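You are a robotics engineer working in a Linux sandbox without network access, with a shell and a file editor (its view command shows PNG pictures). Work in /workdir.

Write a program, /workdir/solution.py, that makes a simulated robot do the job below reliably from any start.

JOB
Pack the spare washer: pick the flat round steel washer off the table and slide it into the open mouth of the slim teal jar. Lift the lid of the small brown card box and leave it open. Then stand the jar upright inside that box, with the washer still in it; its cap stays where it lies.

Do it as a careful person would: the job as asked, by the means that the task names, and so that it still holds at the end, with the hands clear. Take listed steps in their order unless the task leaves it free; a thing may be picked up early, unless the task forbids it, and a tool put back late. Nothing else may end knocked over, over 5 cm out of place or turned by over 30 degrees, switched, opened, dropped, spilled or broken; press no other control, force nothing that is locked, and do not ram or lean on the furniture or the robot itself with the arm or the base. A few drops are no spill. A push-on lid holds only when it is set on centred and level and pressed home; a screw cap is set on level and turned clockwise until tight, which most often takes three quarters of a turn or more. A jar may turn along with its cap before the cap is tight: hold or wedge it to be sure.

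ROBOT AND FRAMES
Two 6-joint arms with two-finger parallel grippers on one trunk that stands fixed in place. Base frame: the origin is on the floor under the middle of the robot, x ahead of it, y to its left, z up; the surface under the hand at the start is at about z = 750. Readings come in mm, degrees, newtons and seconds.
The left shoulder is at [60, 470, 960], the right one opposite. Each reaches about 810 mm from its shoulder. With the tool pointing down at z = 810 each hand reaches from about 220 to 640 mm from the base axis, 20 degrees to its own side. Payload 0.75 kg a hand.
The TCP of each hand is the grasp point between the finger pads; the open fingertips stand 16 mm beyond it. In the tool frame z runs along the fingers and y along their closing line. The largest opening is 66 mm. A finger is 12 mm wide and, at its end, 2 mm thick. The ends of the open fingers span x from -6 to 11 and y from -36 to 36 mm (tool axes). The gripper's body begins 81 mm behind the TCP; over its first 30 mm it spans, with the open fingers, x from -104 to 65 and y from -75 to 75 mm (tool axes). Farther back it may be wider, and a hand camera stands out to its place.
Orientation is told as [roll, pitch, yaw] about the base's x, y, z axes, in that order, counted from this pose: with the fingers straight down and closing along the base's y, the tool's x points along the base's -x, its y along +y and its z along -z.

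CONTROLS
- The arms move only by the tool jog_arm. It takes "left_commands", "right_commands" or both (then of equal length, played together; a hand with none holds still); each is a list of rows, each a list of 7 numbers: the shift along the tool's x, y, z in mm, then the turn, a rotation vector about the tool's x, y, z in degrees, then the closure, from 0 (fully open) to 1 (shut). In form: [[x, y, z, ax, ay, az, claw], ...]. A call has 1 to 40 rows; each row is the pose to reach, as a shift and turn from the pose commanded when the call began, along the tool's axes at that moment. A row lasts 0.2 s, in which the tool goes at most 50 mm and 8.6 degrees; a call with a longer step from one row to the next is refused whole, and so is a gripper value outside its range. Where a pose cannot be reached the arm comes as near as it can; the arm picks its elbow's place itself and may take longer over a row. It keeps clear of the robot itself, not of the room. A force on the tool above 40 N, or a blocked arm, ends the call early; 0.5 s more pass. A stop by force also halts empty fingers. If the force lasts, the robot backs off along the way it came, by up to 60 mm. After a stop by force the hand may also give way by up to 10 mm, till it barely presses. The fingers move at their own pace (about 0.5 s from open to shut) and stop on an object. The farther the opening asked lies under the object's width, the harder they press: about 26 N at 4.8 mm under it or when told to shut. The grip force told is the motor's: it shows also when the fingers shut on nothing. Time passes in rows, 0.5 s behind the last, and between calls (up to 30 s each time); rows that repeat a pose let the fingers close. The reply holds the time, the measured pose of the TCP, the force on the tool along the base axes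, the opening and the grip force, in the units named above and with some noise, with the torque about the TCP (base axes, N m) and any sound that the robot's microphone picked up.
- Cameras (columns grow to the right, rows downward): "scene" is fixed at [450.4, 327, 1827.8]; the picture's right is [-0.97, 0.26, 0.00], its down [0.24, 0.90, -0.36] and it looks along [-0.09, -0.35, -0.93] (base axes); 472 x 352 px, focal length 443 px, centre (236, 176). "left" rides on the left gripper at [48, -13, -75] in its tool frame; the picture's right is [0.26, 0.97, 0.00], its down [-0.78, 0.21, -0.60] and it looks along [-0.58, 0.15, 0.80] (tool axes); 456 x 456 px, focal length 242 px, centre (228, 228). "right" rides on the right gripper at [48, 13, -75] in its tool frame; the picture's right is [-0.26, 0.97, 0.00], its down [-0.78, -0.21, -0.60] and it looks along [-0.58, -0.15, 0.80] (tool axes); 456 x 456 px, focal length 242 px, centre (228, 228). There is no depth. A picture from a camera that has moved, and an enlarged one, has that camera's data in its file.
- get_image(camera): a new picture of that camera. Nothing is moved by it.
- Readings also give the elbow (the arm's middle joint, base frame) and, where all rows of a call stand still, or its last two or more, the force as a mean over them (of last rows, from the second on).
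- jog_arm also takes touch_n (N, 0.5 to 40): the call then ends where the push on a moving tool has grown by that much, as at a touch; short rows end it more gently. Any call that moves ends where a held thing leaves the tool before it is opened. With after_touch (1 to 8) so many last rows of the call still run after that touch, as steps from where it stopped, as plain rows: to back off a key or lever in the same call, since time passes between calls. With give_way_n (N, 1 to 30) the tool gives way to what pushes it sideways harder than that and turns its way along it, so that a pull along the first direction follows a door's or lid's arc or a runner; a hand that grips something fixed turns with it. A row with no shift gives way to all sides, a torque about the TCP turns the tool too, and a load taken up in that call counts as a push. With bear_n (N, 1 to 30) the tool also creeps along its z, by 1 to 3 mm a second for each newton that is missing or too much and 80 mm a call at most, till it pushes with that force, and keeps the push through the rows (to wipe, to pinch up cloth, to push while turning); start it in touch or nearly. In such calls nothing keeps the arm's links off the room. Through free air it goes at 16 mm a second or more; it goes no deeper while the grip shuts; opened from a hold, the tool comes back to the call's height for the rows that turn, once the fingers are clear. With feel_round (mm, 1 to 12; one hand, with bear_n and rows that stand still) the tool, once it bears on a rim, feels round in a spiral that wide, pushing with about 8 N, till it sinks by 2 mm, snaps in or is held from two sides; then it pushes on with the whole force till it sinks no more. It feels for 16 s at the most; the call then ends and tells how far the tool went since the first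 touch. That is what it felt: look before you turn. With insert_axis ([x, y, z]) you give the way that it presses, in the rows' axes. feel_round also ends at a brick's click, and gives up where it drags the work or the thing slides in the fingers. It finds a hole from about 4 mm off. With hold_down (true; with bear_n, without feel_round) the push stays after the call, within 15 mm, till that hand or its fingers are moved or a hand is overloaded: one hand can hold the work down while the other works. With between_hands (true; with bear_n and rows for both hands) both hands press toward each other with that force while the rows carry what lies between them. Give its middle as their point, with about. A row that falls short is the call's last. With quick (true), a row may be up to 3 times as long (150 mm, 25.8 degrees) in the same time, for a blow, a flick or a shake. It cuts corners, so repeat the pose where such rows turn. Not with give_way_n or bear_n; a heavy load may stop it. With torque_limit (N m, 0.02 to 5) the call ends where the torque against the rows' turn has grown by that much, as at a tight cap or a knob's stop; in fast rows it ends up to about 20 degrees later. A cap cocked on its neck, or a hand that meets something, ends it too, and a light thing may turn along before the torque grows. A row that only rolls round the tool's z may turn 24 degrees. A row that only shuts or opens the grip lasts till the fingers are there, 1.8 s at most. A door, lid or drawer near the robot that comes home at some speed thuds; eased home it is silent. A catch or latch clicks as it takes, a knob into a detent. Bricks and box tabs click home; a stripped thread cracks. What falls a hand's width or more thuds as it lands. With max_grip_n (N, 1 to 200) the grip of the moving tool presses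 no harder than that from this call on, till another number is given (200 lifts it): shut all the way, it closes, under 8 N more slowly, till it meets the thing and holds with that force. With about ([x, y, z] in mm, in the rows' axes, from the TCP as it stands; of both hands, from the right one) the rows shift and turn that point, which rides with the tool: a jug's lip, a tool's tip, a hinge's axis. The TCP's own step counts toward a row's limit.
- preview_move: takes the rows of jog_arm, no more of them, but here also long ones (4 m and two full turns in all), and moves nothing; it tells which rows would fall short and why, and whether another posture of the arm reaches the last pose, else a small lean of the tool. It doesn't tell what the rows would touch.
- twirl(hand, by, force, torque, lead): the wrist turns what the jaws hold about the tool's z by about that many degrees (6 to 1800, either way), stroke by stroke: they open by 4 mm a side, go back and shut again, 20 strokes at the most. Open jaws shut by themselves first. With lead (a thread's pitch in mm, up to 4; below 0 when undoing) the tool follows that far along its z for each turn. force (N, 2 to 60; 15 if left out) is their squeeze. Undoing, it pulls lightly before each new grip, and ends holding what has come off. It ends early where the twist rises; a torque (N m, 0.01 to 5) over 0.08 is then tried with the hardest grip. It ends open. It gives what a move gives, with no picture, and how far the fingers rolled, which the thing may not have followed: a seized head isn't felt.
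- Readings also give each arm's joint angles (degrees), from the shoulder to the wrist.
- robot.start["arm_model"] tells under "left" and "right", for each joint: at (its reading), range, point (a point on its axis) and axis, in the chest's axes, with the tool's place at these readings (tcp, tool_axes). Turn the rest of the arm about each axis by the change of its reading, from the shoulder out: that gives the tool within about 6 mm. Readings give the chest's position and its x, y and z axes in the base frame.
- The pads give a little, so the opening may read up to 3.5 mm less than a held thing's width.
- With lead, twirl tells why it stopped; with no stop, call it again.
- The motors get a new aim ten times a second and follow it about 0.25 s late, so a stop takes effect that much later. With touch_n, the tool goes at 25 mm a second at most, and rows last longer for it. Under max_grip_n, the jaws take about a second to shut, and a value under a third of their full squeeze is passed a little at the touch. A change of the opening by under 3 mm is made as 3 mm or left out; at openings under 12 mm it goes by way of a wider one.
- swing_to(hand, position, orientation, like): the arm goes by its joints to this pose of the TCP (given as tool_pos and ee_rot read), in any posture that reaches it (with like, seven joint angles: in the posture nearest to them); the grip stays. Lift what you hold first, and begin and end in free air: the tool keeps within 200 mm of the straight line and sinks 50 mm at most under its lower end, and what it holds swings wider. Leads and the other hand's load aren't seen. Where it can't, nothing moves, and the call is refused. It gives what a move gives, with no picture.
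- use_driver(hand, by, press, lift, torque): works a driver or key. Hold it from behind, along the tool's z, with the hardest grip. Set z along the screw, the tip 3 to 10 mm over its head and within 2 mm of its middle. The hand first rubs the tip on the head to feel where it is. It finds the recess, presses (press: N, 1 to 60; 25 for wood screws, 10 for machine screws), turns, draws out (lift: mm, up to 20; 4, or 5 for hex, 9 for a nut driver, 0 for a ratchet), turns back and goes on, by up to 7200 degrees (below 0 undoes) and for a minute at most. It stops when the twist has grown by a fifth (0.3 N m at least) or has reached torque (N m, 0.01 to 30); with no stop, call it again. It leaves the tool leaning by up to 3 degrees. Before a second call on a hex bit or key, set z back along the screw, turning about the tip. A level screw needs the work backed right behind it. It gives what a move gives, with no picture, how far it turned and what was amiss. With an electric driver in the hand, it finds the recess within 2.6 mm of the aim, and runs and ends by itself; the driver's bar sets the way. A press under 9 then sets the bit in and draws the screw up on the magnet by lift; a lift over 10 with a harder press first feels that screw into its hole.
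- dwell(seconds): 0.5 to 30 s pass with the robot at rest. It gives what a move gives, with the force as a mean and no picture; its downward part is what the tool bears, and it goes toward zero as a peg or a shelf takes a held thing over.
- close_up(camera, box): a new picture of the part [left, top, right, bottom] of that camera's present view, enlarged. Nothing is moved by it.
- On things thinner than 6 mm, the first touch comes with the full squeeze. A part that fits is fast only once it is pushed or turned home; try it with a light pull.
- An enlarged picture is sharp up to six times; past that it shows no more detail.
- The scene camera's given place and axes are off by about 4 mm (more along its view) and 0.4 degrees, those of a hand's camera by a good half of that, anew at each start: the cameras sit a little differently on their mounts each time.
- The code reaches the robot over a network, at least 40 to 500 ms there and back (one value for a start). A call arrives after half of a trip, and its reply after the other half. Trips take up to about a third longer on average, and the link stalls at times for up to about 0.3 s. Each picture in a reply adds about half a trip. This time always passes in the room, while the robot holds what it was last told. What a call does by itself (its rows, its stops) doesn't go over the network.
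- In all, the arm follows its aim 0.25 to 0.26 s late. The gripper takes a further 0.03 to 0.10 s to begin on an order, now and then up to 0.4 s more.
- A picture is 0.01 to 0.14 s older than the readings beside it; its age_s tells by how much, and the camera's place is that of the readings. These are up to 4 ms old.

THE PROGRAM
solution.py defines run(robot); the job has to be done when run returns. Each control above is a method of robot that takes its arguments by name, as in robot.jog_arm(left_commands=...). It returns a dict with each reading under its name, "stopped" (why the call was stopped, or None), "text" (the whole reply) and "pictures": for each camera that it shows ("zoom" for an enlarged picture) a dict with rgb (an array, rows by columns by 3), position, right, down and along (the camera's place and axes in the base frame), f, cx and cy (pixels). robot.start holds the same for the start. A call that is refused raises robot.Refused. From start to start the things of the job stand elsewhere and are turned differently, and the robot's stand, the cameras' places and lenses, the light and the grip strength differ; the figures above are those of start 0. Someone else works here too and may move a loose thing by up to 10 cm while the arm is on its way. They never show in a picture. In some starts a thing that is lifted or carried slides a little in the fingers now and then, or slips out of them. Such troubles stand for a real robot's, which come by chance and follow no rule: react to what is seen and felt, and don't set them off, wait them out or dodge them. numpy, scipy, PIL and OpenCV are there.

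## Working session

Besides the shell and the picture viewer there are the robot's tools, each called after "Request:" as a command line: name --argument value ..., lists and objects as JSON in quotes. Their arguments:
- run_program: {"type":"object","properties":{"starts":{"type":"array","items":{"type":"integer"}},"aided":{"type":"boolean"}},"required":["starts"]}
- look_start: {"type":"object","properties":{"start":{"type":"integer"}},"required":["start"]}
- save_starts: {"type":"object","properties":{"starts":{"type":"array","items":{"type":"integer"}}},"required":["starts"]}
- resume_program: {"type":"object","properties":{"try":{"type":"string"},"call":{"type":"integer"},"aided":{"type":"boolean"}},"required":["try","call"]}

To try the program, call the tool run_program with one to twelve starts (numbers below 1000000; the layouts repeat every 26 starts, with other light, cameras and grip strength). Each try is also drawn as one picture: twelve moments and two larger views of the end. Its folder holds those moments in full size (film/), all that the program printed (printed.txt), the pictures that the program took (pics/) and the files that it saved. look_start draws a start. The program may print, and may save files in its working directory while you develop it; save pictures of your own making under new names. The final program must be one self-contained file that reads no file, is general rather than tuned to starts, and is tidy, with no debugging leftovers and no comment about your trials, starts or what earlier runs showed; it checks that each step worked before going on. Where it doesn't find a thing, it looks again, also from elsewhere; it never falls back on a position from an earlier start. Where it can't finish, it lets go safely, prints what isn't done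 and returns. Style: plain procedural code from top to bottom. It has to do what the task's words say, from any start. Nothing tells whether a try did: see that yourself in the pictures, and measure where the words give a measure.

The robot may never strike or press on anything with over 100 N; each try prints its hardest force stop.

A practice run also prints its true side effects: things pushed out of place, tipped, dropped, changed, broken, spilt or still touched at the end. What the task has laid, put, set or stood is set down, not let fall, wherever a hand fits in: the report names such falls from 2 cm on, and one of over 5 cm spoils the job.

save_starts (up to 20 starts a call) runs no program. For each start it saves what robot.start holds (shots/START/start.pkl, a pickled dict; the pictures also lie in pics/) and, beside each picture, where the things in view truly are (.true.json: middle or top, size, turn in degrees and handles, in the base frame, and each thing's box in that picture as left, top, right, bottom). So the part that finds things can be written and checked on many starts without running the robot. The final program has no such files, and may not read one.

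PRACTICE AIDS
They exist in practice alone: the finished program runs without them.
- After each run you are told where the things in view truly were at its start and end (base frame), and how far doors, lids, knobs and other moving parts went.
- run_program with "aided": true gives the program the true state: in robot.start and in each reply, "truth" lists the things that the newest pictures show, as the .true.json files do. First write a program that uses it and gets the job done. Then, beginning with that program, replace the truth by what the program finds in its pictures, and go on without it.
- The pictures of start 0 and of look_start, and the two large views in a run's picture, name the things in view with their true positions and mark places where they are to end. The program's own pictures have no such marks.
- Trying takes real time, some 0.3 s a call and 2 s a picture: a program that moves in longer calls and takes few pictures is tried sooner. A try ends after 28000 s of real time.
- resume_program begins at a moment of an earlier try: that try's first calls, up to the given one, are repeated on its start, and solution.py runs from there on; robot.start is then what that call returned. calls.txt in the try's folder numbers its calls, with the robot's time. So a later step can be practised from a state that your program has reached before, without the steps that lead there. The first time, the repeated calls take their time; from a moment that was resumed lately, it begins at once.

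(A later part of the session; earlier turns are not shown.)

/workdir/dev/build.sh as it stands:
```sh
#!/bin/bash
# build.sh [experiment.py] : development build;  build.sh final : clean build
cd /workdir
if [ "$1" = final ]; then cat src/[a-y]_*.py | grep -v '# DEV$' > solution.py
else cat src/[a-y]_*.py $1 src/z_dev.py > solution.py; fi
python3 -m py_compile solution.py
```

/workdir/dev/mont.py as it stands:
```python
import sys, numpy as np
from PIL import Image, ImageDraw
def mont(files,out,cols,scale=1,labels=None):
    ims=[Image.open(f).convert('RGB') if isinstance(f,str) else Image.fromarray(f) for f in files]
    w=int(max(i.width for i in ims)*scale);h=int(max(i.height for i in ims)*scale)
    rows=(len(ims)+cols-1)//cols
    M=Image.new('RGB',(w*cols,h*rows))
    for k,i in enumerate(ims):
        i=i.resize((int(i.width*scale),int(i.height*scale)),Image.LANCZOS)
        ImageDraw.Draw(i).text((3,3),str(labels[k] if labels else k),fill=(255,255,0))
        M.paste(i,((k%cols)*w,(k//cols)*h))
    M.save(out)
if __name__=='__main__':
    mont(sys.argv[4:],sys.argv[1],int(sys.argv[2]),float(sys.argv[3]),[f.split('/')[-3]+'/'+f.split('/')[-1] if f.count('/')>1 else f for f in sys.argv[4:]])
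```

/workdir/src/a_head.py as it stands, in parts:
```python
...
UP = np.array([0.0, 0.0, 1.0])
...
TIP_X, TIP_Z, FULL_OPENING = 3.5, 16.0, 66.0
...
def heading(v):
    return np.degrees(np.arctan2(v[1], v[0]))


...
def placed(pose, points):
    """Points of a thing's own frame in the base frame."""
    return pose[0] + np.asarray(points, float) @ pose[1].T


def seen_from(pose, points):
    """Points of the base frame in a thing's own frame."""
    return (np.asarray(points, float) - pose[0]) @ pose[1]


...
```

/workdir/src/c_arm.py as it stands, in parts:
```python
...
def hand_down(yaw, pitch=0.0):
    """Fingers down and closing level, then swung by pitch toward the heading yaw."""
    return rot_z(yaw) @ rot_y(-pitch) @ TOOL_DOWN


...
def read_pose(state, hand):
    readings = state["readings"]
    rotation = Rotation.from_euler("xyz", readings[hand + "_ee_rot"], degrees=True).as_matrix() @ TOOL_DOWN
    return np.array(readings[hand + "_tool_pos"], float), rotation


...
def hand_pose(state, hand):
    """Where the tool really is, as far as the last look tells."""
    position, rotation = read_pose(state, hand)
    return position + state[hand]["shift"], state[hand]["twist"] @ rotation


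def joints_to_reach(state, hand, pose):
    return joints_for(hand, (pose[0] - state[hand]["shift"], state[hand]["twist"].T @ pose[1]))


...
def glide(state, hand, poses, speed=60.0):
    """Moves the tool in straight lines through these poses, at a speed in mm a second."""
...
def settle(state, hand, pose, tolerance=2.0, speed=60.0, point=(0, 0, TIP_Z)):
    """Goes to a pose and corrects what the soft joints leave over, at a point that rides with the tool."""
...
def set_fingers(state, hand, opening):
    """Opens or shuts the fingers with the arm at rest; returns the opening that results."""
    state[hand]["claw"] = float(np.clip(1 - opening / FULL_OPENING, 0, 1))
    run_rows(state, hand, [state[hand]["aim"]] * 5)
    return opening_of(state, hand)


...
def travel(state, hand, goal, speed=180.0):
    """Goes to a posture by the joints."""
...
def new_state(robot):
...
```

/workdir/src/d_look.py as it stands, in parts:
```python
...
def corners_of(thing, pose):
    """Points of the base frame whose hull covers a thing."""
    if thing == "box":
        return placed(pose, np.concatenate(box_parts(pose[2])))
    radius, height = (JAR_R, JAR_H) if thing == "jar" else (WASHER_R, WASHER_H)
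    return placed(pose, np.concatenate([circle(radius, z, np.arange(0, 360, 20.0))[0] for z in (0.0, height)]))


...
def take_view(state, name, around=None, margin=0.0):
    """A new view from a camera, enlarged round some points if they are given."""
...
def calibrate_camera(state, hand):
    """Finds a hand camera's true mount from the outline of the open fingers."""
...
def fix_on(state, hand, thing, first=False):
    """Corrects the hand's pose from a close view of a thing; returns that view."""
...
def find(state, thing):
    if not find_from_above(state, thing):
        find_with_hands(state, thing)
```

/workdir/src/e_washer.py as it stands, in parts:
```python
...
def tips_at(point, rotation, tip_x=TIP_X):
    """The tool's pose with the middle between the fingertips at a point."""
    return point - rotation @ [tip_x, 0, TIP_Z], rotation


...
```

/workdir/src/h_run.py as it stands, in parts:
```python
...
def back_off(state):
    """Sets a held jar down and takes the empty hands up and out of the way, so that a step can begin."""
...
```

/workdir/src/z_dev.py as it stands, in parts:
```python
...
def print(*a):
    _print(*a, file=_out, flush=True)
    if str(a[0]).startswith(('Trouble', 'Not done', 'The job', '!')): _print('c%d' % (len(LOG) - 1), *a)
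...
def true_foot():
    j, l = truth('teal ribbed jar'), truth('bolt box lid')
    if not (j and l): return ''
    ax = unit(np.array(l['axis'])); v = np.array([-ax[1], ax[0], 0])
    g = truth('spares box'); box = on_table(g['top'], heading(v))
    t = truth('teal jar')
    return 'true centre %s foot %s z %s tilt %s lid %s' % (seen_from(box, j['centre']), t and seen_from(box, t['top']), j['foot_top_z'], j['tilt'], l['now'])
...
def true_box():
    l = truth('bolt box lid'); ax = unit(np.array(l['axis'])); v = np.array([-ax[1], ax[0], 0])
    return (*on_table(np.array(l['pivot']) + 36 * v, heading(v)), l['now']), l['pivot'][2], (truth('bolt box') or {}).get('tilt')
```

View /tmp/m.png

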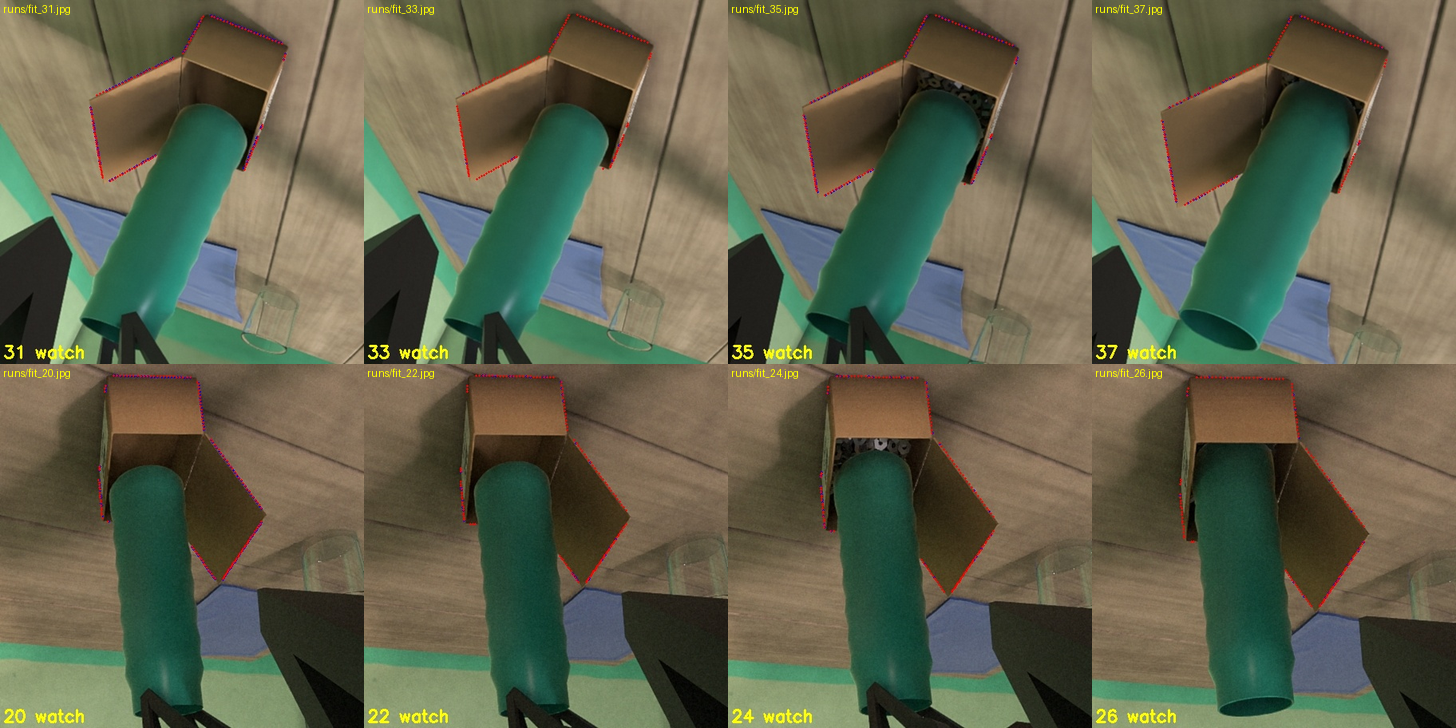

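```bash
cd /workdir; cat > dev/x10.py <<'E'
def run(robot):
    state = new_state(robot)
    h, w = 'left', 'right'
    state[h]['claw'] = 1.0
    state[w]['claw'] = 0.0
    robot.get_image(camera='right')
    box = true_box()[0]
    n = [0]
    def show(tag):
        v = take_view(state, w, corners_of('box', box), 30)
        im = v['rgb'].copy(); cv2.putText(im, tag, (4, 24), 0, .7, (255, 255, 0), 2)
        cv2.imwrite('x_%02d.jpg' % n[0], im[..., ::-1]); n[0] += 1
        print('!', tag, true_foot(), state['readings']['left_contact_force'])
    def move(v, speed=15):
        p, R = hand_pose(state, h)
        glide(state, h, [(p + box[1] @ v, R)], speed)
    p0, R0 = hand_pose(state, h)
    def to(v, speed=15):
        glide(state, h, [(p0 + box[1] @ v, R0)], speed)
    show('start')
    to([0, 0, 8]); to([14, 0, 8]); show('aside')
    to([14, 0, -9]); show('on rim')
    to([14, 0, 12]); show('lifted')
    to([0, 0, 12]); to([0, 0, 3]); to([0, 0, 0]); show('back')
    for z in (-3, -6, -9, -12, -15, -20):
        to([0, 0, z]); show('z%d' % z)
    to([0, 0, 15]); show('out')
    to([60, 0, 40]); show('away')
    robot.dwell(seconds=10); show('wait')
E
dev/build.sh dev/x10.py
```

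```text
(no output)
```

Request:
resume_program --try "023_start57" --call 58 --aided true

```text
start 57: the program ran to its end; ended at 161 s after 35 calls; force stops 0; side effects: teal jar is still touched; picture: runs/024_start57/film.png
truly, at the start (base frame, mm): washer middle [263.0, -149.0, 751.0], turned 37.0 degrees; bolt box lid middle [482.0, 258.0, 801.0], turned to -0.0 degrees (shut 0.0, open 130.0); teal ribbed jar middle [361.0, 114.0, 847.0], turned -144.0 degrees; spares box top [481.0, 262.0, 754.0], turned 21.0 degrees; bolt box middle [481.0, 262.0, 775.0], turned 21.0 degrees
truly, at the end (base frame, mm): washer middle [263.0, -149.0, 751.0], turned 37.0 degrees; teal jar top [495.0, 209.0, 848.0], turned -122.0 degrees; bolt box lid middle [460.0, 317.0, 835.0], turned to 119.6 degrees (shut 0.0, open 130.0); teal ribbed jar middle [495.0, 209.0, 941.0], turned -122.0 degrees; spares box top [480.0, 264.0, 754.0], turned 21.0 degrees; bolt box middle [480.0, 264.0, 775.0], turned 21.0 degrees; teal ribbed jar cap middle [650.0, 0.0, 760.0], turned -90.0 degrees
truly, parts that move: bolt box lid turns from 0 (shut) to 130 (open) degrees: -0 at the start, -0 to 119.6 on the way, 119.6 at the end
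c2 ! start true centre [  0.1  -5.4 153. ] foot [ 1.  -5.7 60. ] z [806.0, 1001.0] tilt 0 lid 119.5 [14.4, -8.3, 2.0]
c5 ! aside true centre [ 12.7  -6.  163. ] foot [12.3 -6.9 69. ] z [815.0, 1010.0] tilt 0 lid 119.5 [-11.9, 7.4, -5.4]
c7 ! on rim true centre [ 16.  -3. 147.] foot [16.4 -2.  54. ] z [799.0, 995.0] tilt 1 lid 119.5 [2.2, -1.3, 10.4]
c9 ! lifted true centre [ 12.   -7.9 164. ] foot [12.  -7.9 70. ] z [816.0, 1011.0] tilt 0 lid 119.6 [-1.7, 1.3, -10.3]
c13 ! back true centre [  0.1  -5.4 153. ] foot [-0.3 -6.3 60. ] z [806.0, 1001.0] tilt 0 lid 119.6 [2.4, -0.2, 6.8]
c15 ! z-3 true centre [  0.1  -5.4 150. ] foot [ 0.1 -5.4 57. ] z [803.0, 998.0] tilt 0 lid 119.6 [1.9, -0.1, 6.8]
c17 ! z-6 true centre [ -1.2  -6.  147. ] foot [-1.6 -6.9 53. ] z [799.0, 994.0] tilt 0 lid 119.6 [2.6, -2.1, 6.2]
c19 ! z-9 true centre [  0.1  -5.4 144. ] foot [ 0.1 -5.4 51. ] z [796.0, 992.0] tilt 0 lid 119.6 [1.5, -1.4, 6.6]
c21 ! z-12 true centre [  0.1  -5.4 142. ] foot [ 0.1 -5.4 48. ] z [794.0, 990.0] tilt 0 lid 119.6 [1.5, -2.9, 6.9]
c23 ! z-15 true centre [ -0.3  -6.3 139. ] foot [ 0.6 -6.7 46. ] z [791.0, 987.0] tilt 0 lid 119.6 [2.6, -1.9, 5.0]
c25 ! z-20 true centre [ -1.2  -6.  132. ] foot [-1.2 -6.  39. ] z [785.0, 980.0] tilt 0 lid 119.6 [2.6, -0.5, 6.8]
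c27 ! out true centre [ -0.3  -6.3 166. ] foot [-0.3 -6.3 73. ] z [819.0, 1014.0] tilt 0 lid 119.6 [-0.4, 0.3, -11.0]
c29 ! away true centre [ 56.7  -5.9 191. ] foot [56.7 -5.9 98. ] z [844.0, 1039.0] tilt 0 lid 119.6 [-13.3, 9.3, -7.9]
c31 ! wait true centre [ 56.7  -5.9 191. ] foot [56.7 -5.9 98. ] z [844.0, 1039.0] tilt 0 lid 119.6 [-13.3, 9.3, -7.9]
```

```bash
cd /workdir; python3 dev/mont.py /tmp/m.png 5 0.65 runs/024_start57/x_*.jpg
```

```text
(no output)
```

View /tmp/m.png

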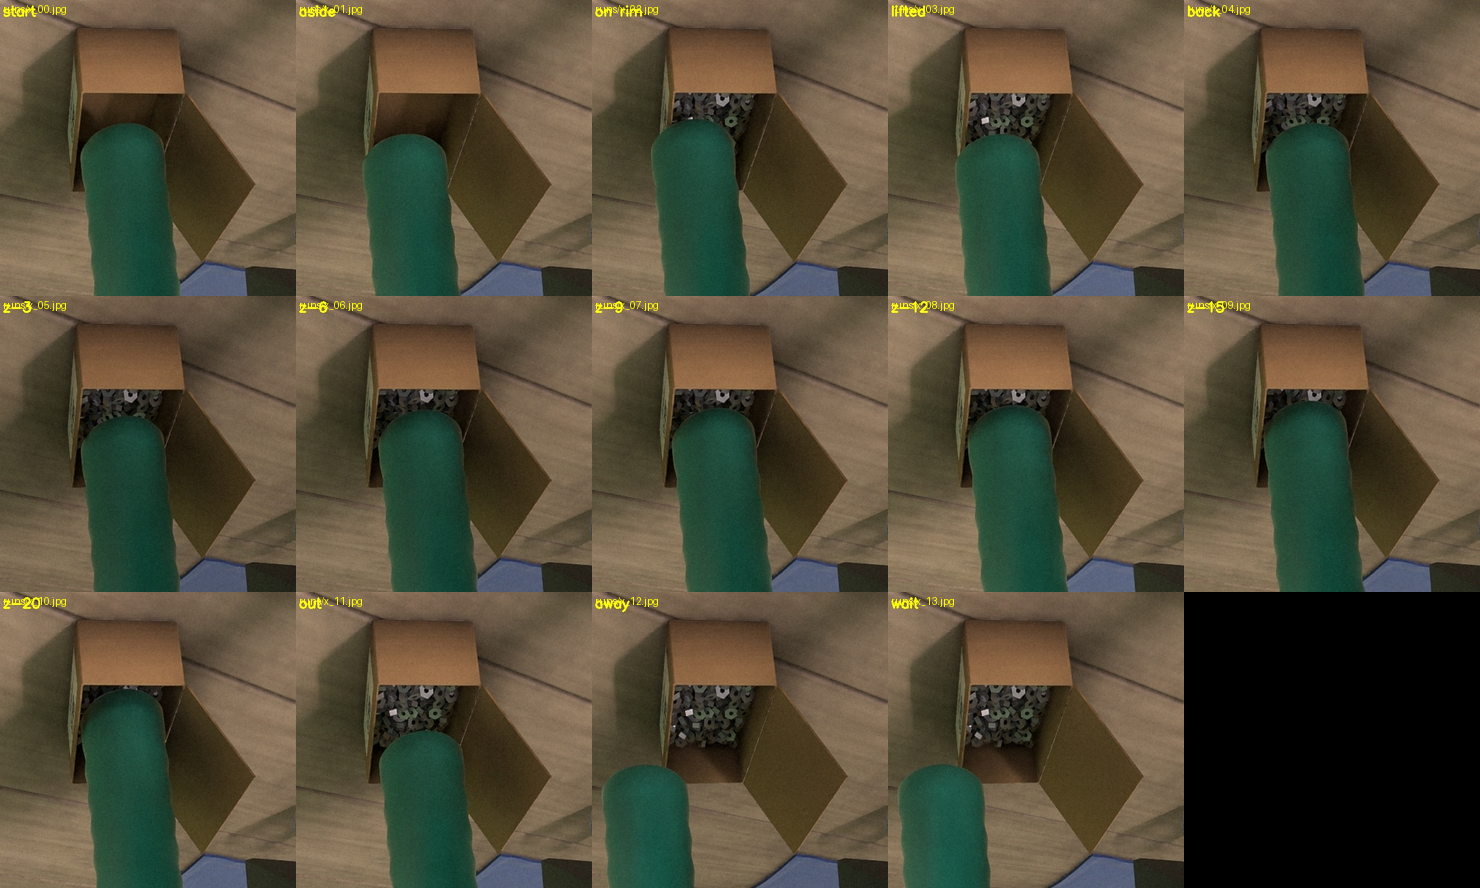

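```bash
cd /workdir; python3 - <<'E'
s=open('dev/x10.py').read()
head=s[:s.index("    show('start')")]
open('dev/x10a.py','w').write(head+"""    show('start')
    for z in (-2, -3.5, -5, -6.5, -8, -9.5, -11, -13, -16):
        to([-0.5, 0, z]); show('z%d' % z)
""")
open('dev/x10b.py','w').write(head+"""    show('start')
    to([0, 0, 12]); to([85, 0, 12], 40); show('aside')
    to([85, 0, -30], 30); show('low')
    to([72, 0, -30]); show('near')
    to([64, 0, -30]); show('touch')
    to([85, 0, -30]); show('off')
    to([85, 0, 12], 30); to([50, 0, 12], 30); to([50, 0, -10]); show('rim outside')
    to([50, 0, 12]); to([25, 0, 12]); to([25, 0, -2]); show('near rim')
    to([25, 0, -10]); show('rim 25')
""")
E
dev/build.sh dev/x10a.py
```

```text
(no output)
```

Request:
resume_program --try "023_start57" --call 58 --aided true

```text
start 57: the program ran to its end; ended at 126 s after 24 calls; force stops 0; side effects: teal jar is still touched; picture: runs/025_start57/film.png
truly, at the start (base frame, mm): washer middle [263.0, -149.0, 751.0], turned 37.0 degrees; bolt box lid middle [482.0, 258.0, 801.0], turned to -0.0 degrees (shut 0.0, open 130.0); teal ribbed jar middle [361.0, 114.0, 847.0], turned -144.0 degrees; spares box top [481.0, 262.0, 754.0], turned 21.0 degrees; bolt box middle [481.0, 262.0, 775.0], turned 21.0 degrees
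truly, at the end (base frame, mm): washer middle [263.0, -149.0, 751.0], turned 37.0 degrees; teal jar top [474.0, 261.0, 794.0], turned -122.0 degrees; bolt box lid middle [460.0, 317.0, 835.0], turned to 119.5 degrees (shut 0.0, open 130.0); teal ribbed jar middle [474.0, 262.0, 888.0], turned -122.0 degrees; spares box top [480.0, 264.0, 754.0], turned 21.0 degrees; bolt box middle [480.0, 264.0, 775.0], turned 21.0 degrees; teal ribbed jar cap middle [650.0, 0.0, 760.0], turned -90.0 degrees; tumbler middle [550.0, 598.0, 796.0], turned -90.0 degrees
truly, parts that move: bolt box lid turns from 0 (shut) to 130 (open) degrees: -0 at the start, -0 to 119.5 on the way, 119.5 at the end
c2 ! start true centre [  0.1  -5.4 153. ] foot [ 1.  -5.7 60. ] z [806.0, 1001.0] tilt 0 lid 119.5 [14.2, -8.0, 2.0]
c4 ! z-2 true centre [ -2.2  -5.6 149. ] foot [-2.2 -5.6 56. ] z [802.0, 997.0] tilt 0 lid 119.5 [10.0, -5.2, 4.3]
c6 ! z-3 true centre [ -1.2  -6.  150. ] foot [-0.9 -5.  57. ] z [803.0, 998.0] tilt 0 lid 119.5 [-7.5, 6.0, -7.9]
c8 ! z-5 true centre [  1.4  -4.8 152. ] foot [ 2.6 -4.2 58. ] z [804.0, 999.0] tilt 1 lid 119.5 [5.5, -3.8, 2.8]
c10 ! z-6 true centre [ -0.5  -4.1 150. ] foot [ 0.4 -4.5 57. ] z [802.0, 998.0] tilt 1 lid 119.5 [4.6, -3.7, 5.2]
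c12 ! z-8 true centre [ -0.9  -5.  149. ] foot [ 0.1 -5.4 55. ] z [801.0, 997.0] tilt 1 lid 119.5 [1.8, -0.5, 6.0]
c14 ! z-9 true centre [ -0.9  -5.  145. ] foot [-0.9 -5.  51. ] z [797.0, 992.0] tilt 0 lid 119.5 [3.0, 0.0, 6.2]
c16 ! z-11 true centre [  0.1  -5.4 142. ] foot [ 0.1 -5.4 48. ] z [794.0, 990.0] tilt 0 lid 119.5 [0.8, -0.6, 5.6]
c18 ! z-13 true centre [  0.1  -5.4 142. ] foot [ 1.  -5.7 48. ] z [794.0, 990.0] tilt 0 lid 119.5 [2.0, -1.4, 6.5]
c20 ! z-16 true centre [ -0.3  -6.3 138. ] foot [ 0.6 -6.7 44. ] z [790.0, 986.0] tilt 0 lid 119.5 [1.8, -2.3, 7.2]
```

```bash
cd /workdir; dev/build.sh dev/x10b.py
```

```text
(no output)
```

Request:
resume_program --try "023_start57" --call 58 --aided true

```text
start 57: the program ran to its end; ended at 151 s after 27 calls; force stops 0; side effects: teal jar is still touched; picture: runs/026_start57/film.png
truly, at the start (base frame, mm): washer middle [263.0, -149.0, 751.0], turned 37.0 degrees; bolt box lid middle [482.0, 258.0, 801.0], turned to -0.0 degrees (shut 0.0, open 130.0); teal ribbed jar middle [361.0, 114.0, 847.0], turned -144.0 degrees; spares box top [481.0, 262.0, 754.0], turned 21.0 degrees; bolt box middle [481.0, 262.0, 775.0], turned 21.0 degrees
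truly, at the end (base frame, mm): washer middle [263.0, -149.0, 751.0], turned 37.0 degrees; teal jar top [482.0, 242.0, 804.0], turned -122.0 degrees; bolt box lid middle [457.0, 324.0, 834.0], turned to 119.7 degrees (shut 0.0, open 130.0); teal ribbed jar middle [483.0, 240.0, 897.0], turned -122.0 degrees; spares box top [477.0, 271.0, 754.0], turned 20.0 degrees; bolt box middle [477.0, 271.0, 775.0], turned 20.0 degrees; teal ribbed jar cap middle [650.0, 0.0, 760.0], turned -90.0 degrees; tumbler middle [550.0, 598.0, 796.0], turned -90.0 degrees
truly, parts that move: bolt box lid turns from 0 (shut) to 130 (open) degrees: -0 at the start, -0 to 119.7 on the way, 119.7 at the end
c2 ! start true centre [  0.1  -5.4 153. ] foot [ 1.  -5.7 60. ] z [806.0, 1001.0] tilt 0 lid 119.5 [14.2, -8.0, 2.0]
c5 ! aside true centre [ 81.2  -3.5 165. ] foot [81.2 -3.5 71. ] z [817.0, 1012.0] tilt 0 lid 119.5 [-13.0, 10.7, -5.3]
c7 ! low true centre [ 84.5  -0.5 126. ] foot [84.9  0.4 33. ] z [779.0, 974.0] tilt 0 lid 119.5 [3.4, -2.6, 6.4]
c9 ! near true centre [ 69.1   1.1 126. ] foot [68.5  2.4 33. ] z [778.0, 974.0] tilt 1 lid 119.5 [14.3, -9.1, -1.7]
c11 ! touch true centre [ 69.3  -0.2 123. ] foot [68.7  1.1 30. ] z [775.0, 971.0] tilt 1 lid 119.5 [14.8, -10.1, -2.5]
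c13 ! off true centre [ 85.7  -2.  119. ] foot [84.4 -2.6 25. ] z [771.0, 967.0] tilt 1 lid 119.5 [-13.3, 10.7, -3.3]
c17 ! rim outside true centre [ 58.8  -2.7 147. ] foot [58.8 -2.7 53. ] z [799.0, 995.0] tilt 0 lid 119.6 [5.6, -2.2, 10.6]
c21 ! near rim true centre [ 30.6  -3.9 151. ] foot [28.9 -5.4 57. ] z [802.0, 999.0] tilt 1 lid 119.6 [4.0, -1.4, 6.7]
c23 ! rim 25 true centre [ 31.1  -5.2 147. ] foot [28.6 -6.4 54. ] z [799.0, 996.0] tilt 2 lid 119.7 [7.3, -4.4, 12.2]
```

```bash
cd /workdir; python3 dev/mont.py /tmp/m.png 5 0.6 runs/025_start57/x_*.jpg runs/026_start57/x_*.jpg
```

```text
(no output)
```

View /tmp/m.png

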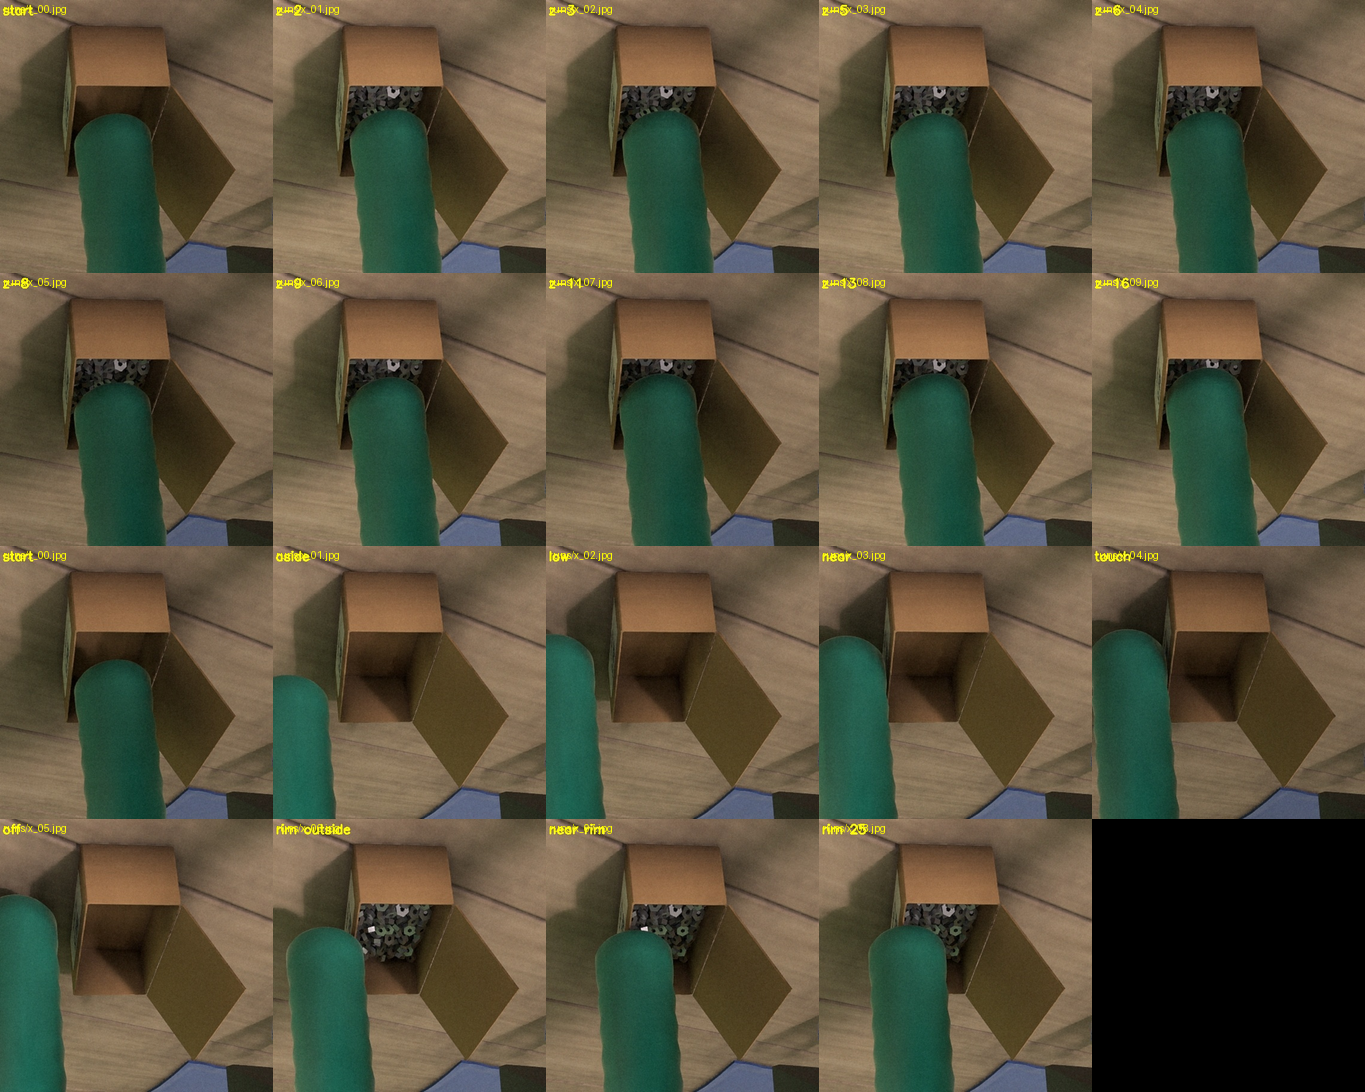

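```bash
cd /workdir; grep -H "^end\|^   down" runs/01[2-9]_start*/{printed,dev}.txt 2>/dev/null | awk -F: '{a[$1]=$0} END{for(k in a) print a[k]}' | sort | cut -c1-230; grep -h "down" runs/015_start10/printed.txt | cut -c1-200
```

```text
runs/018_start10/printed.txt:end [-0.3 -3.5 22.3] [  4.    1.7 217.2] 116.7 true centre [  0.2   5.  121. ] foot [-0.3  2.2 28. ] z [772.0, 970.0] tilt 2 lid 117.8
runs/018_start12/printed.txt:end [ 0.2 -9.9 25.6] [  2.8  -9.4 220.6] 130.8 true centre [  0.2  -6.3 121. ] foot [-0.4 -7.6 28. ] z [773.0, 969.0] tilt 1 lid 129.8
runs/018_start3/printed.txt:end [-0.5  8.3 23.5] [ -3.1   8.5 218.5] 117.3 true centre [  0.   0. 122.] foot [ 0.9 -0.3 28. ] z [774.0, 970.0] tilt 1 lid 117.5
```

```bash
cd /workdir; cat > dev/x11.py <<'E'
def run(robot):
    state = new_state(robot)
    h = 'left'
    def show(tag):
        robot.get_image(camera='right')
        print('!', tag, state['readings']['left_tool_pos'], state['readings']['left_contact_force'], true_foot())
    show('start')
    R = read_pose(state, h)[1]
    down = R.T @ -UP
    still = [[0, 0, 0, 0, 0, 0, 1]] * 30
    for f in (10, 20, 28):
        state['readings'] = robot.jog_arm(left_commands=still, bear_n=f, insert_axis=list(down)); show('bear %d' % f)
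    rows = [[0, 0, 0, *(down * a), 1] for a in (4, 8, 12, 8, 4, 0, -4, -8, -12, -8, -4, 0) * 3]
    for k in range(2):
        state['readings'] = robot.jog_arm(left_commands=rows, bear_n=20, insert_axis=list(down)); show('twist')
    state['readings'] = robot.jog_arm(left_commands=[[*(-down * k * 2), 0, 0, 0, 1] for k in range(1, 13)]); show('up')
    for k in range(6):
        state['readings'] = robot.jog_arm(left_commands=[[*(down * k * 1.5), 0, 0, 0, 1] for k in range(1, 4)]); show('down')
E
dev/build.sh dev/x11.py; sed -n 60,70p runs/023_start57/calls.txt
```

```text
60 112.7 s close_up
61 114.0 s jog_arm
62 115.2 s jog_arm
63 116.3 s jog_arm
64 117.4 s jog_arm
65 118.5 s jog_arm
66 119.6 s jog_arm
67 121.5 s jog_arm
68 126.1 s jog_arm
69 126.3 s close_up
70 128.6 s jog_arm
```

Request:
resume_program --try "023_start57" --call 66 --aided true

```text
start 57: the program ran to its end; ended at 173 s after 29 calls; force stops 0; side effects: teal jar is still touched; picture: runs/027_start57/film.png
truly, at the start (base frame, mm): washer middle [263.0, -149.0, 751.0], turned 37.0 degrees; bolt box lid middle [482.0, 258.0, 801.0], turned to -0.0 degrees (shut 0.0, open 130.0); teal ribbed jar middle [361.0, 114.0, 847.0], turned -144.0 degrees; spares box top [481.0, 262.0, 754.0], turned 21.0 degrees; bolt box middle [481.0, 262.0, 775.0], turned 21.0 degrees
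truly, at the end (base frame, mm): washer middle [263.0, -149.0, 751.0], turned 37.0 degrees; teal jar top [477.0, 264.0, 772.0], turned -125.0 degrees; bolt box lid middle [459.0, 318.0, 835.0], turned to 120.3 degrees (shut 0.0, open 130.0); teal ribbed jar middle [482.0, 262.0, 865.0], turned -125.0 degrees; spares box top [480.0, 264.0, 754.0], turned 21.0 degrees; bolt box middle [480.0, 264.0, 775.0], turned 21.0 degrees; teal ribbed jar cap middle [650.0, 0.0, 760.0], turned -90.0 degrees; tumbler middle [550.0, 598.0, 796.0], turned -90.0 degrees
truly, parts that move: bolt box lid turns from 0 (shut) to 130 (open) degrees: -0 at the start, -0 to 120.3 on the way, 120.3 at the end
c1 ! start [470.5, 259.1, 978.5] [3.0, -1.8, 10.7] true centre [ -0.2  -3.2 121. ] foot [ 0.8 -3.5 27. ] z [773.0, 968.0] tilt 0 lid 119.6
c3 ! bear 10 [472.6, 257.9, 977.6] [2.3, -0.6, 13.7] true centre [  1.1  -2.6 120. ] foot [-0.2 -3.2 26. ] z [772.0, 968.0] tilt 1 lid 119.7
c5 ! bear 20 [476.9, 255.6, 975.9] [1.1, -1.1, 26.8] true centre [  2.2   0.2 119. ] foot [-0.2 -3.2 25. ] z [770.0, 968.0] tilt 3 lid 119.8
c7 ! bear 28 [481.8, 253.8, 971.0] [-0.4, 0.4, 38.8] true centre [  4.2   2.6 118. ] foot [-1.1 -2.8 25. ] z [768.0, 968.0] tilt 5 lid 119.9
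c9 ! twist [480.5, 253.5, 962.4] [6.1, -4.0, 30.2] true centre [  3.5   0.8 116. ] foot [-1.1 -2.8 22. ] z [766.0, 965.0] tilt 4 lid 120.0
c11 ! twist [481.7, 254.2, 962.0] [5.1, -2.3, 29.0] true centre [  2.9   2.1 115. ] foot [-1.1 -2.8 22. ] z [765.0, 965.0] tilt 4 lid 120.1
c13 ! up [475.5, 258.1, 962.7] [-2.0, 1.9, 11.7] true centre [ -0.7  -1.9 116. ] foot [-1.4 -3.7 22. ] z [768.0, 964.0] tilt 1 lid 120.1
c15 ! down [475.6, 258.0, 962.8] [4.6, -2.7, 20.0] true centre [ -0.7  -1.9 116. ] foot [-1.1 -2.8 22. ] z [768.0, 964.0] tilt 1 lid 120.2
c17 ! down [476.3, 257.5, 962.6] [3.8, -1.0, 23.4] true centre [  0.6  -1.3 116. ] foot [-1.1 -2.8 22. ] z [767.0, 964.0] tilt 1 lid 120.2
c19 ! down [477.6, 256.3, 962.3] [3.3, -3.5, 27.2] true centre [  0.9  -0.4 116. ] foot [-1.1 -2.8 22. ] z [767.0, 964.0] tilt 2 lid 120.2
c21 ! down [478.4, 256.1, 962.5] [1.9, -1.3, 28.5] true centre [  0.9  -0.4 116. ] foot [-1.1 -2.8 22. ] z [767.0, 965.0] tilt 2 lid 120.2
c23 ! down [479.2, 256.0, 962.1] [2.9, -0.3, 31.8] true centre [  2.2   0.2 115. ] foot [-1.1 -2.8 22. ] z [766.0, 965.0] tilt 3 lid 120.2
c25 ! down [480.6, 255.4, 962.0] [-0.4, 1.2, 33.0] true centre [  2.6   1.1 115. ] foot [-1.1 -2.8 22. ] z [766.0, 965.0] tilt 3 lid 120.3
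```

```bash
cd /workdir; cat > dev/x11.py <<'E'
def run(robot):
    state = new_state(robot)
    h = 'left'
    def show(tag):
        robot.get_image(camera='right')
        print('!', tag, state['readings']['left_tool_pos'], state['readings']['left_contact_force'], true_foot())
    show('start')
    for k in range(7):
        R = read_pose(state, h)[1]
        down = R.T @ -UP
        rows = [[0, 0, 0, *(down * a), 1] for a in (4, 8, 12, 8, 4, 0, -4, -8, -12, -8, -4, 0) * 3]
        state['readings'] = robot.jog_arm(left_commands=rows, bear_n=12, insert_axis=list(down)); show('twist')
    for k in range(7):
        state['readings'] = robot.jog_arm(left_commands=[[*(-down * k * 2.5), 0, 0, 0, 1] for k in range(1, 5)]); show('up')
    for k in range(12):
        state['readings'] = robot.jog_arm(left_commands=[[*(down * k * 2), 0, 0, 0, 1] for k in range(1, 4)]); show('down')
E
cat > dev/x12.py <<'E'
def run(robot):
    state = new_state(robot)
    h, w = 'left', 'right'
    state[h]['claw'] = 1.0
    robot.get_image(camera='right')
    box = true_box()[0]
    p0, R0 = hand_pose(state, h)
    def to(v, speed=15):
        glide(state, h, [(p0 + box[1] @ v, R0)], speed)
    to([0, 0, -8]); to([0, 0, 15]); to([150, 0, 15], 50); to([150, 0, -50], 30); to([150, 0, -58])
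    set_fingers(state, h, 66)
    position, rotation = hand_pose(state, h)
    glide(state, h, [(position - back * rotation[:, 2] + up * UP, rotation) for back, up in ((20, 20), (75, 30))], 40)
    calibrate_camera(state, h)
    back_off(state)
    state['box'] = box
    find(state, 'jar')
    rotation = hand_down(heading(box[1][:, 0]) + 90, 0)
    def over(y, z): return tips_at(placed(state['box'], [8, y, z]), rotation)
    travel(state, h, joints_to_reach(state, h, over(0, 150)))
    fix_on(state, h, 'box', first=True)
    set_fingers(state, h, 10)
    for y in (0, 25):
        settle(state, h, over(y, 70), 3); fix_on(state, h, 'box')
        for z in (55, 45, 35, 25, 20, 15, 8, 0):
            glide(state, h, [over(y, z)], 20)
            print('! probe', y, z, seen_from(state['box'], placed(hand_pose(state, h), [TIP_X, 0, TIP_Z])), state['readings']['left_contact_force'])
            if seen_from(state['box'], placed(hand_pose(state, h), [TIP_X, 0, TIP_Z]))[2] > z + 12: break
        glide(state, h, [over(y, 70)], 40)
E
dev/build.sh dev/x11.py
```

```text
(no output)
```

Request:
resume_program --try "023_start57" --call 66 --aided true

```text
start 57: the program ran to its end; ended at 212 s after 57 calls; force stops 0; side effects: teal jar is still touched; picture: runs/028_start57/film.png
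truly, at the start (base frame, mm): washer middle [263.0, -149.0, 751.0], turned 37.0 degrees; bolt box lid middle [482.0, 258.0, 801.0], turned to -0.0 degrees (shut 0.0, open 130.0); teal ribbed jar middle [361.0, 114.0, 847.0], turned -144.0 degrees; spares box top [481.0, 262.0, 754.0], turned 21.0 degrees; bolt box middle [481.0, 262.0, 775.0], turned 21.0 degrees
truly, at the end (base frame, mm): washer middle [263.0, -149.0, 751.0], turned 37.0 degrees; teal jar top [477.0, 262.0, 773.0], turned -132.0 degrees; bolt box lid middle [459.0, 318.0, 834.0], turned to 120.7 degrees (shut 0.0, open 130.0); teal ribbed jar middle [479.0, 262.0, 867.0], turned -132.0 degrees; spares box top [480.0, 264.0, 754.0], turned 21.0 degrees; bolt box middle [480.0, 264.0, 775.0], turned 21.0 degrees; teal ribbed jar cap middle [650.0, 0.0, 760.0], turned -90.0 degrees; tumbler middle [550.0, 598.0, 796.0], turned -90.0 degrees
truly, parts that move: bolt box lid turns from 0 (shut) to 130 (open) degrees: -0 at the start, -0 to 120.7 on the way, 120.7 at the end
tilt 1 lid 120.4
c19 ! up [471.2, 259.3, 969.3] [-4.8, 3.1, 3.0] true centre [ -2.2  -5.6 117. ] foot [-0.9 -5.  23. ] z [768.0, 965.0] tilt 1 lid 120.4
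c21 ! up [469.4, 260.2, 970.0] [-6.0, 3.1, -3.0] true centre [ -3.5  -6.2 117. ] foot [-1.2 -6.  24. ] z [769.0, 966.0] tilt 2 lid 120.4
c23 ! up [469.3, 260.1, 973.6] [-6.2, 3.9, -7.6] true centre [ -3.8  -7.1 121. ] foot [-1.6 -6.9 27. ] z [772.0, 969.0] tilt 1 lid 120.5
c25 ! up [469.9, 260.1, 978.1] [-2.0, 1.5, -10.7] true centre [ -3.8  -7.1 126. ] foot [-1.6 -6.9 32. ] z [777.0, 974.0] tilt 1 lid 120.5
c27 ! up [470.1, 259.9, 985.9] [-0.5, 1.4, -9.7] true centre [ -3.8  -7.1 133. ] foot [-2.  -7.8 39. ] z [785.0, 981.0] tilt 1 lid 120.5
c29 ! up [471.7, 258.8, 996.0] [-0.2, -0.1, -9.6] true centre [ -2.5  -6.5 143. ] foot [-0.3 -6.3 50. ] z [795.0, 992.0] tilt 1 lid 120.5
c31 ! down [473.1, 258.7, 996.9] [9.3, -3.1, 0.1] true centre [ -0.5  -4.1 144. ] foot [ 1.7 -3.9 51. ] z [796.0, 993.0] tilt 1 lid 120.5
c33 ! down [473.7, 258.4, 995.0] [10.9, -5.5, 2.7] true centre [ -1.4  -3.7 142. ] foot [ 0.8 -3.5 49. ] z [794.0, 990.0] tilt 1 lid 120.5
c35 ! down [473.4, 258.6, 992.5] [9.1, -2.6, 4.6] true centre [ -1.4  -3.7 139. ] foot [ 0.8 -3.5 46. ] z [791.0, 988.0] tilt 1 lid 120.6
c37 ! down [472.6, 258.4, 988.7] [5.9, -3.3, 5.3] true centre [ -1.4  -3.7 136. ] foot [ 0.8 -3.5 42. ] z [787.0, 984.0] tilt 1 lid 120.6
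c39 ! down [471.3, 258.8, 984.6] [4.6, -2.6, 5.2] true centre [ -1.8  -4.7 132. ] foot [ 0.4 -4.5 38. ] z [783.0, 980.0] tilt 1 lid 120.6
c41 ! down [470.8, 259.1, 981.2] [2.5, -1.1, 6.8] true centre [ -2.2  -5.6 128. ] foot [ 0.4 -4.5 35. ] z [780.0, 976.0] tilt 1 lid 120.6
c43 ! down [471.1, 259.0, 975.4] [2.3, 0.9, 7.1] true centre [ -1.8  -4.7 122. ] foot [ 0.4 -4.5 29. ] z [774.0, 971.0] tilt 1 lid 120.6
c45 ! down [470.9, 258.8, 971.0] [3.2, -0.3, 8.5] true centre [ -1.8  -4.7 118. ] foot [ 0.4 -4.5 25. ] z [770.0, 967.0] tilt 1 lid 120.7
c47 ! down [472.2, 258.3, 970.2] [5.8, -3.4, 11.6] true centre [ -0.5  -4.1 117. ] foot [ 0.4 -4.5 24. ] z [769.0, 966.0] tilt 1 lid 120.7
c49 ! down [473.6, 257.3, 969.9] [5.1, -0.9, 15.4] true centre [ -0.2  -3.2 117. ] foot [ 0.4 -4.5 23. ] z [769.0, 965.0] tilt 1 lid 120.7
c51 ! down [475.2, 256.6, 969.8] [4.2, -2.4, 20.0] true centre [  1.1  -2.6 117. ] foot [ 0.4 -4.5 23. ] z [769.0, 965.0] tilt 1 lid 120.7
c53 ! down [476.7, 255.7, 969.6] [4.8, -3.6, 24.2] true centre [  1.5  -1.7 117. ] foot [ 0.8 -3.5 23. ] z [768.0, 965.0] tilt 1 lid 120.7
```

```bash
cd /workdir; dev/build.sh dev/x12.py
```

```text
(no output)
```

Request:
resume_program --try "023_start57" --call 58 --aided true

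```text
start 57: the program crashed; ended at 171 s after 34 calls; force stops 0; side effects: none; picture: runs/029_start57/film.png
truly, at the start (base frame, mm): washer middle [263.0, -149.0, 751.0], turned 37.0 degrees; bolt box lid middle [482.0, 258.0, 801.0], turned to -0.0 degrees (shut 0.0, open 130.0); teal ribbed jar middle [361.0, 114.0, 847.0], turned -144.0 degrees; spares box top [481.0, 262.0, 754.0], turned 21.0 degrees; bolt box middle [481.0, 262.0, 775.0], turned 21.0 degrees
truly, at the end (base frame, mm): washer middle [263.0, -149.0, 751.0], turned 37.0 degrees; bolt box lid middle [458.0, 321.0, 832.0], turned to 127.4 degrees (shut 0.0, open 130.0); teal ribbed jar middle [534.0, 128.0, 848.0], turned -121.0 degrees; spares box top [480.0, 264.0, 754.0], turned 21.0 degrees; bolt box middle [480.0, 264.0, 775.0], turned 21.0 degrees; teal ribbed jar cap middle [650.0, 0.0, 760.0], turned -90.0 degrees; tumbler middle [550.0, 598.0, 796.0], turned -90.0 degrees
truly, parts that move: bolt box lid turns from 0 (shut) to 130 (open) degrees: -0 at the start, -0 to 127.4 on the way, 127.4 at the end
c19 ! probe 0 55 [ 7.  -0.4 54.3] [-2.0, 1.6, 3.9]
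c20 ! probe 0 45 [ 8.   0.3 45.6] [1.5, 0.0, 5.7]
c21 ! probe 0 35 [ 7.3 -0.3 34.8] [-1.9, 0.5, 4.4]
c22 ! probe 0 25 [ 8.9 -0.7 25.2] [0.9, 0.4, 4.7]
c23 ! probe 0 20 [ 8.4  0.9 19.5] [2.3, -0.4, 4.9]
c24 ! probe 0 15 [ 8.4  1.1 15.6] [-2.2, 1.7, 5.9]
c25 ! probe 0 8 [ 9.4  2.  12.1] [3.9, -2.6, 10.0]
c26 ! probe 0 0 [10.4  1.6  5.9] [3.3, -1.2, 15.2]
Traceback (most recent call last):
  File "solution.py", line 1697, in run
    try: _run(Recorder(robot).complete())
         ~~~~^^^^^^^^^^^^^^^^^^^^^^^^^^^^
  File "solution.py", line 1636, in run
    settle(state, h, over(y, 70), 3); fix_on(state, h, 'box')
                                      ~~~~~~^^^^^^^^^^^^^^^^^
  File "solution.py", line 906, in fix_on
    raise Trouble("the %s is not where it was seen" % thing)
<run_path>.Trouble: the box is not where it was seen
```

```bash
cd /workdir; head -12 runs/028_start57/printed.txt | cut -c1-200; ls runs/028_start57/pics | tr '\n' ' ' | cut -c1-400; ls runs/029_start57 runs/029_start57/pics | tr '\n' ' '
```

```text
c1 ! start [470.5, 259.1, 978.5] [3.0, -1.8, 10.7] true centre [ -0.2  -3.2 121. ] foot [ 0.8 -3.5 27. ] z [773.0, 968.0] tilt 0 lid 119.6
c3 ! twist [476.0, 256.0, 970.4] [8.0, -3.4, 21.9] true centre [  1.5  -1.7 117. ] foot [-0.5 -4.1 24. ] z [768.0, 966.0] tilt 2 lid 119.7
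c5 ! twist [475.9, 256.4, 970.0] [8.0, -4.3, 20.5] true centre [  1.5  -1.7 117. ] foot [-0.9 -5.  23. ] z [768.0, 966.0] tilt 2 lid 119.8
c7 ! twist [476.6, 256.4, 969.4] [8.9, -4.6, 21.9] true centre [  0.2  -2.2 116. ] foot [-0.9 -5.  23. ] z [767.0, 965.0] tilt 2 lid 119.9
c9 ! twist [476.8, 256.5, 969.3] [7.8, -4.7, 21.5] true centre [  0.6  -1.3 116. ] foot [-0.5 -4.1 23. ] z [767.0, 965.0] tilt 2 lid 120.0
c11 ! twist [476.6, 256.4, 969.4] [7.4, -4.3, 19.5] true centre [  0.2  -2.2 116. ] foot [-0.9 -5.  23. ] z [767.0, 965.0] tilt 2 lid 120.1
c13 ! twist [477.0, 256.2, 969.3] [6.2, -4.1, 19.3] true centre [  0.2  -2.2 116. ] foot [-0.9 -5.  23. ] z [767.0, 965.0] tilt 2 lid 120.2
c15 ! twist [476.5, 256.5, 968.7] [7.7, -5.3, 21.9] true centre [  0.2  -2.2 116. ] foot [-0.9 -5.  22. ] z [767.0, 965.0] tilt 2 lid 120.4
c17 ! up [473.5, 258.0, 969.0] [-3.5, 2.4, 9.0] true centre [ -0.5  -4.1 116. ] foot [-0.9 -5.  23. ] z [768.0, 964.0] tilt 1 lid 120.4
c19 ! up [471.2, 259.3, 969.3] [-4.8, 3.1, 3.0] true centre [ -2.2  -5.6 117. ] foot [-0.9 -5.  23. ] z [768.0, 965.0] tilt 1 lid 120.4
c21 ! up [469.4, 260.2, 970.0] [-6.0, 3.1, -3.0] true centre [ -3.5  -6.2 117. ] foot [-1.2 -6.  24. ] z [769.0, 966.0] tilt 2 lid 120.4
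c23 ! up [469.3, 260.1, 973.6] [-6.2, 3.9, -7.6] true centre [ -3.8  -7.1 121. ] foot [-1.6 -6.9 27. ] z [772.0, 969.0] tilt 1 lid 120.5
089_scene.json 089_scene.png 090_left.json 090_left.png 091_right.json 091_right.png 092_right.json 092_right.png 095_right.json 095_right.png 098_right.json 098_right.png 101_right.json 101_right.png 104_right.json 104_right.png 107_right.json 107_right.png 109_right.json 109_right.png 112_right.json 112_right.png 114_right.json 114_right.png 116_right.json 116_right.png 118_right.json 118_right.
runs/029_start57: calls.txt dev.txt film film.png fit_00.jpg fit_01.jpg fit_02.jpg fit_03.jpg log.pkl pics printed.txt solution.py  runs/029_start57/pics: 076_zoom.json 076_zoom.png 078_scene.json 078_scene.png 079_left.json 079_left.png 080_right.json 080_right.png 081_right.json 081_right.png 092_left.json 092_left.png 096_scene.json 096_scene.png 097_zoom.json 097_zoom.png 099_zoom.json 099_zoom.png 103_left.json 103_left.png 117_left.json 117_left.png 
```

```bash
cd /workdir; python3 dev/mont.py /tmp/m.png 3 1.1 runs/029_start57/pics/{099_zoom,103_left,117_left}.png runs/024_start57/x_13.jpg runs/029_start57/film/{10,11}*.png
```

```text
(no output)
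```

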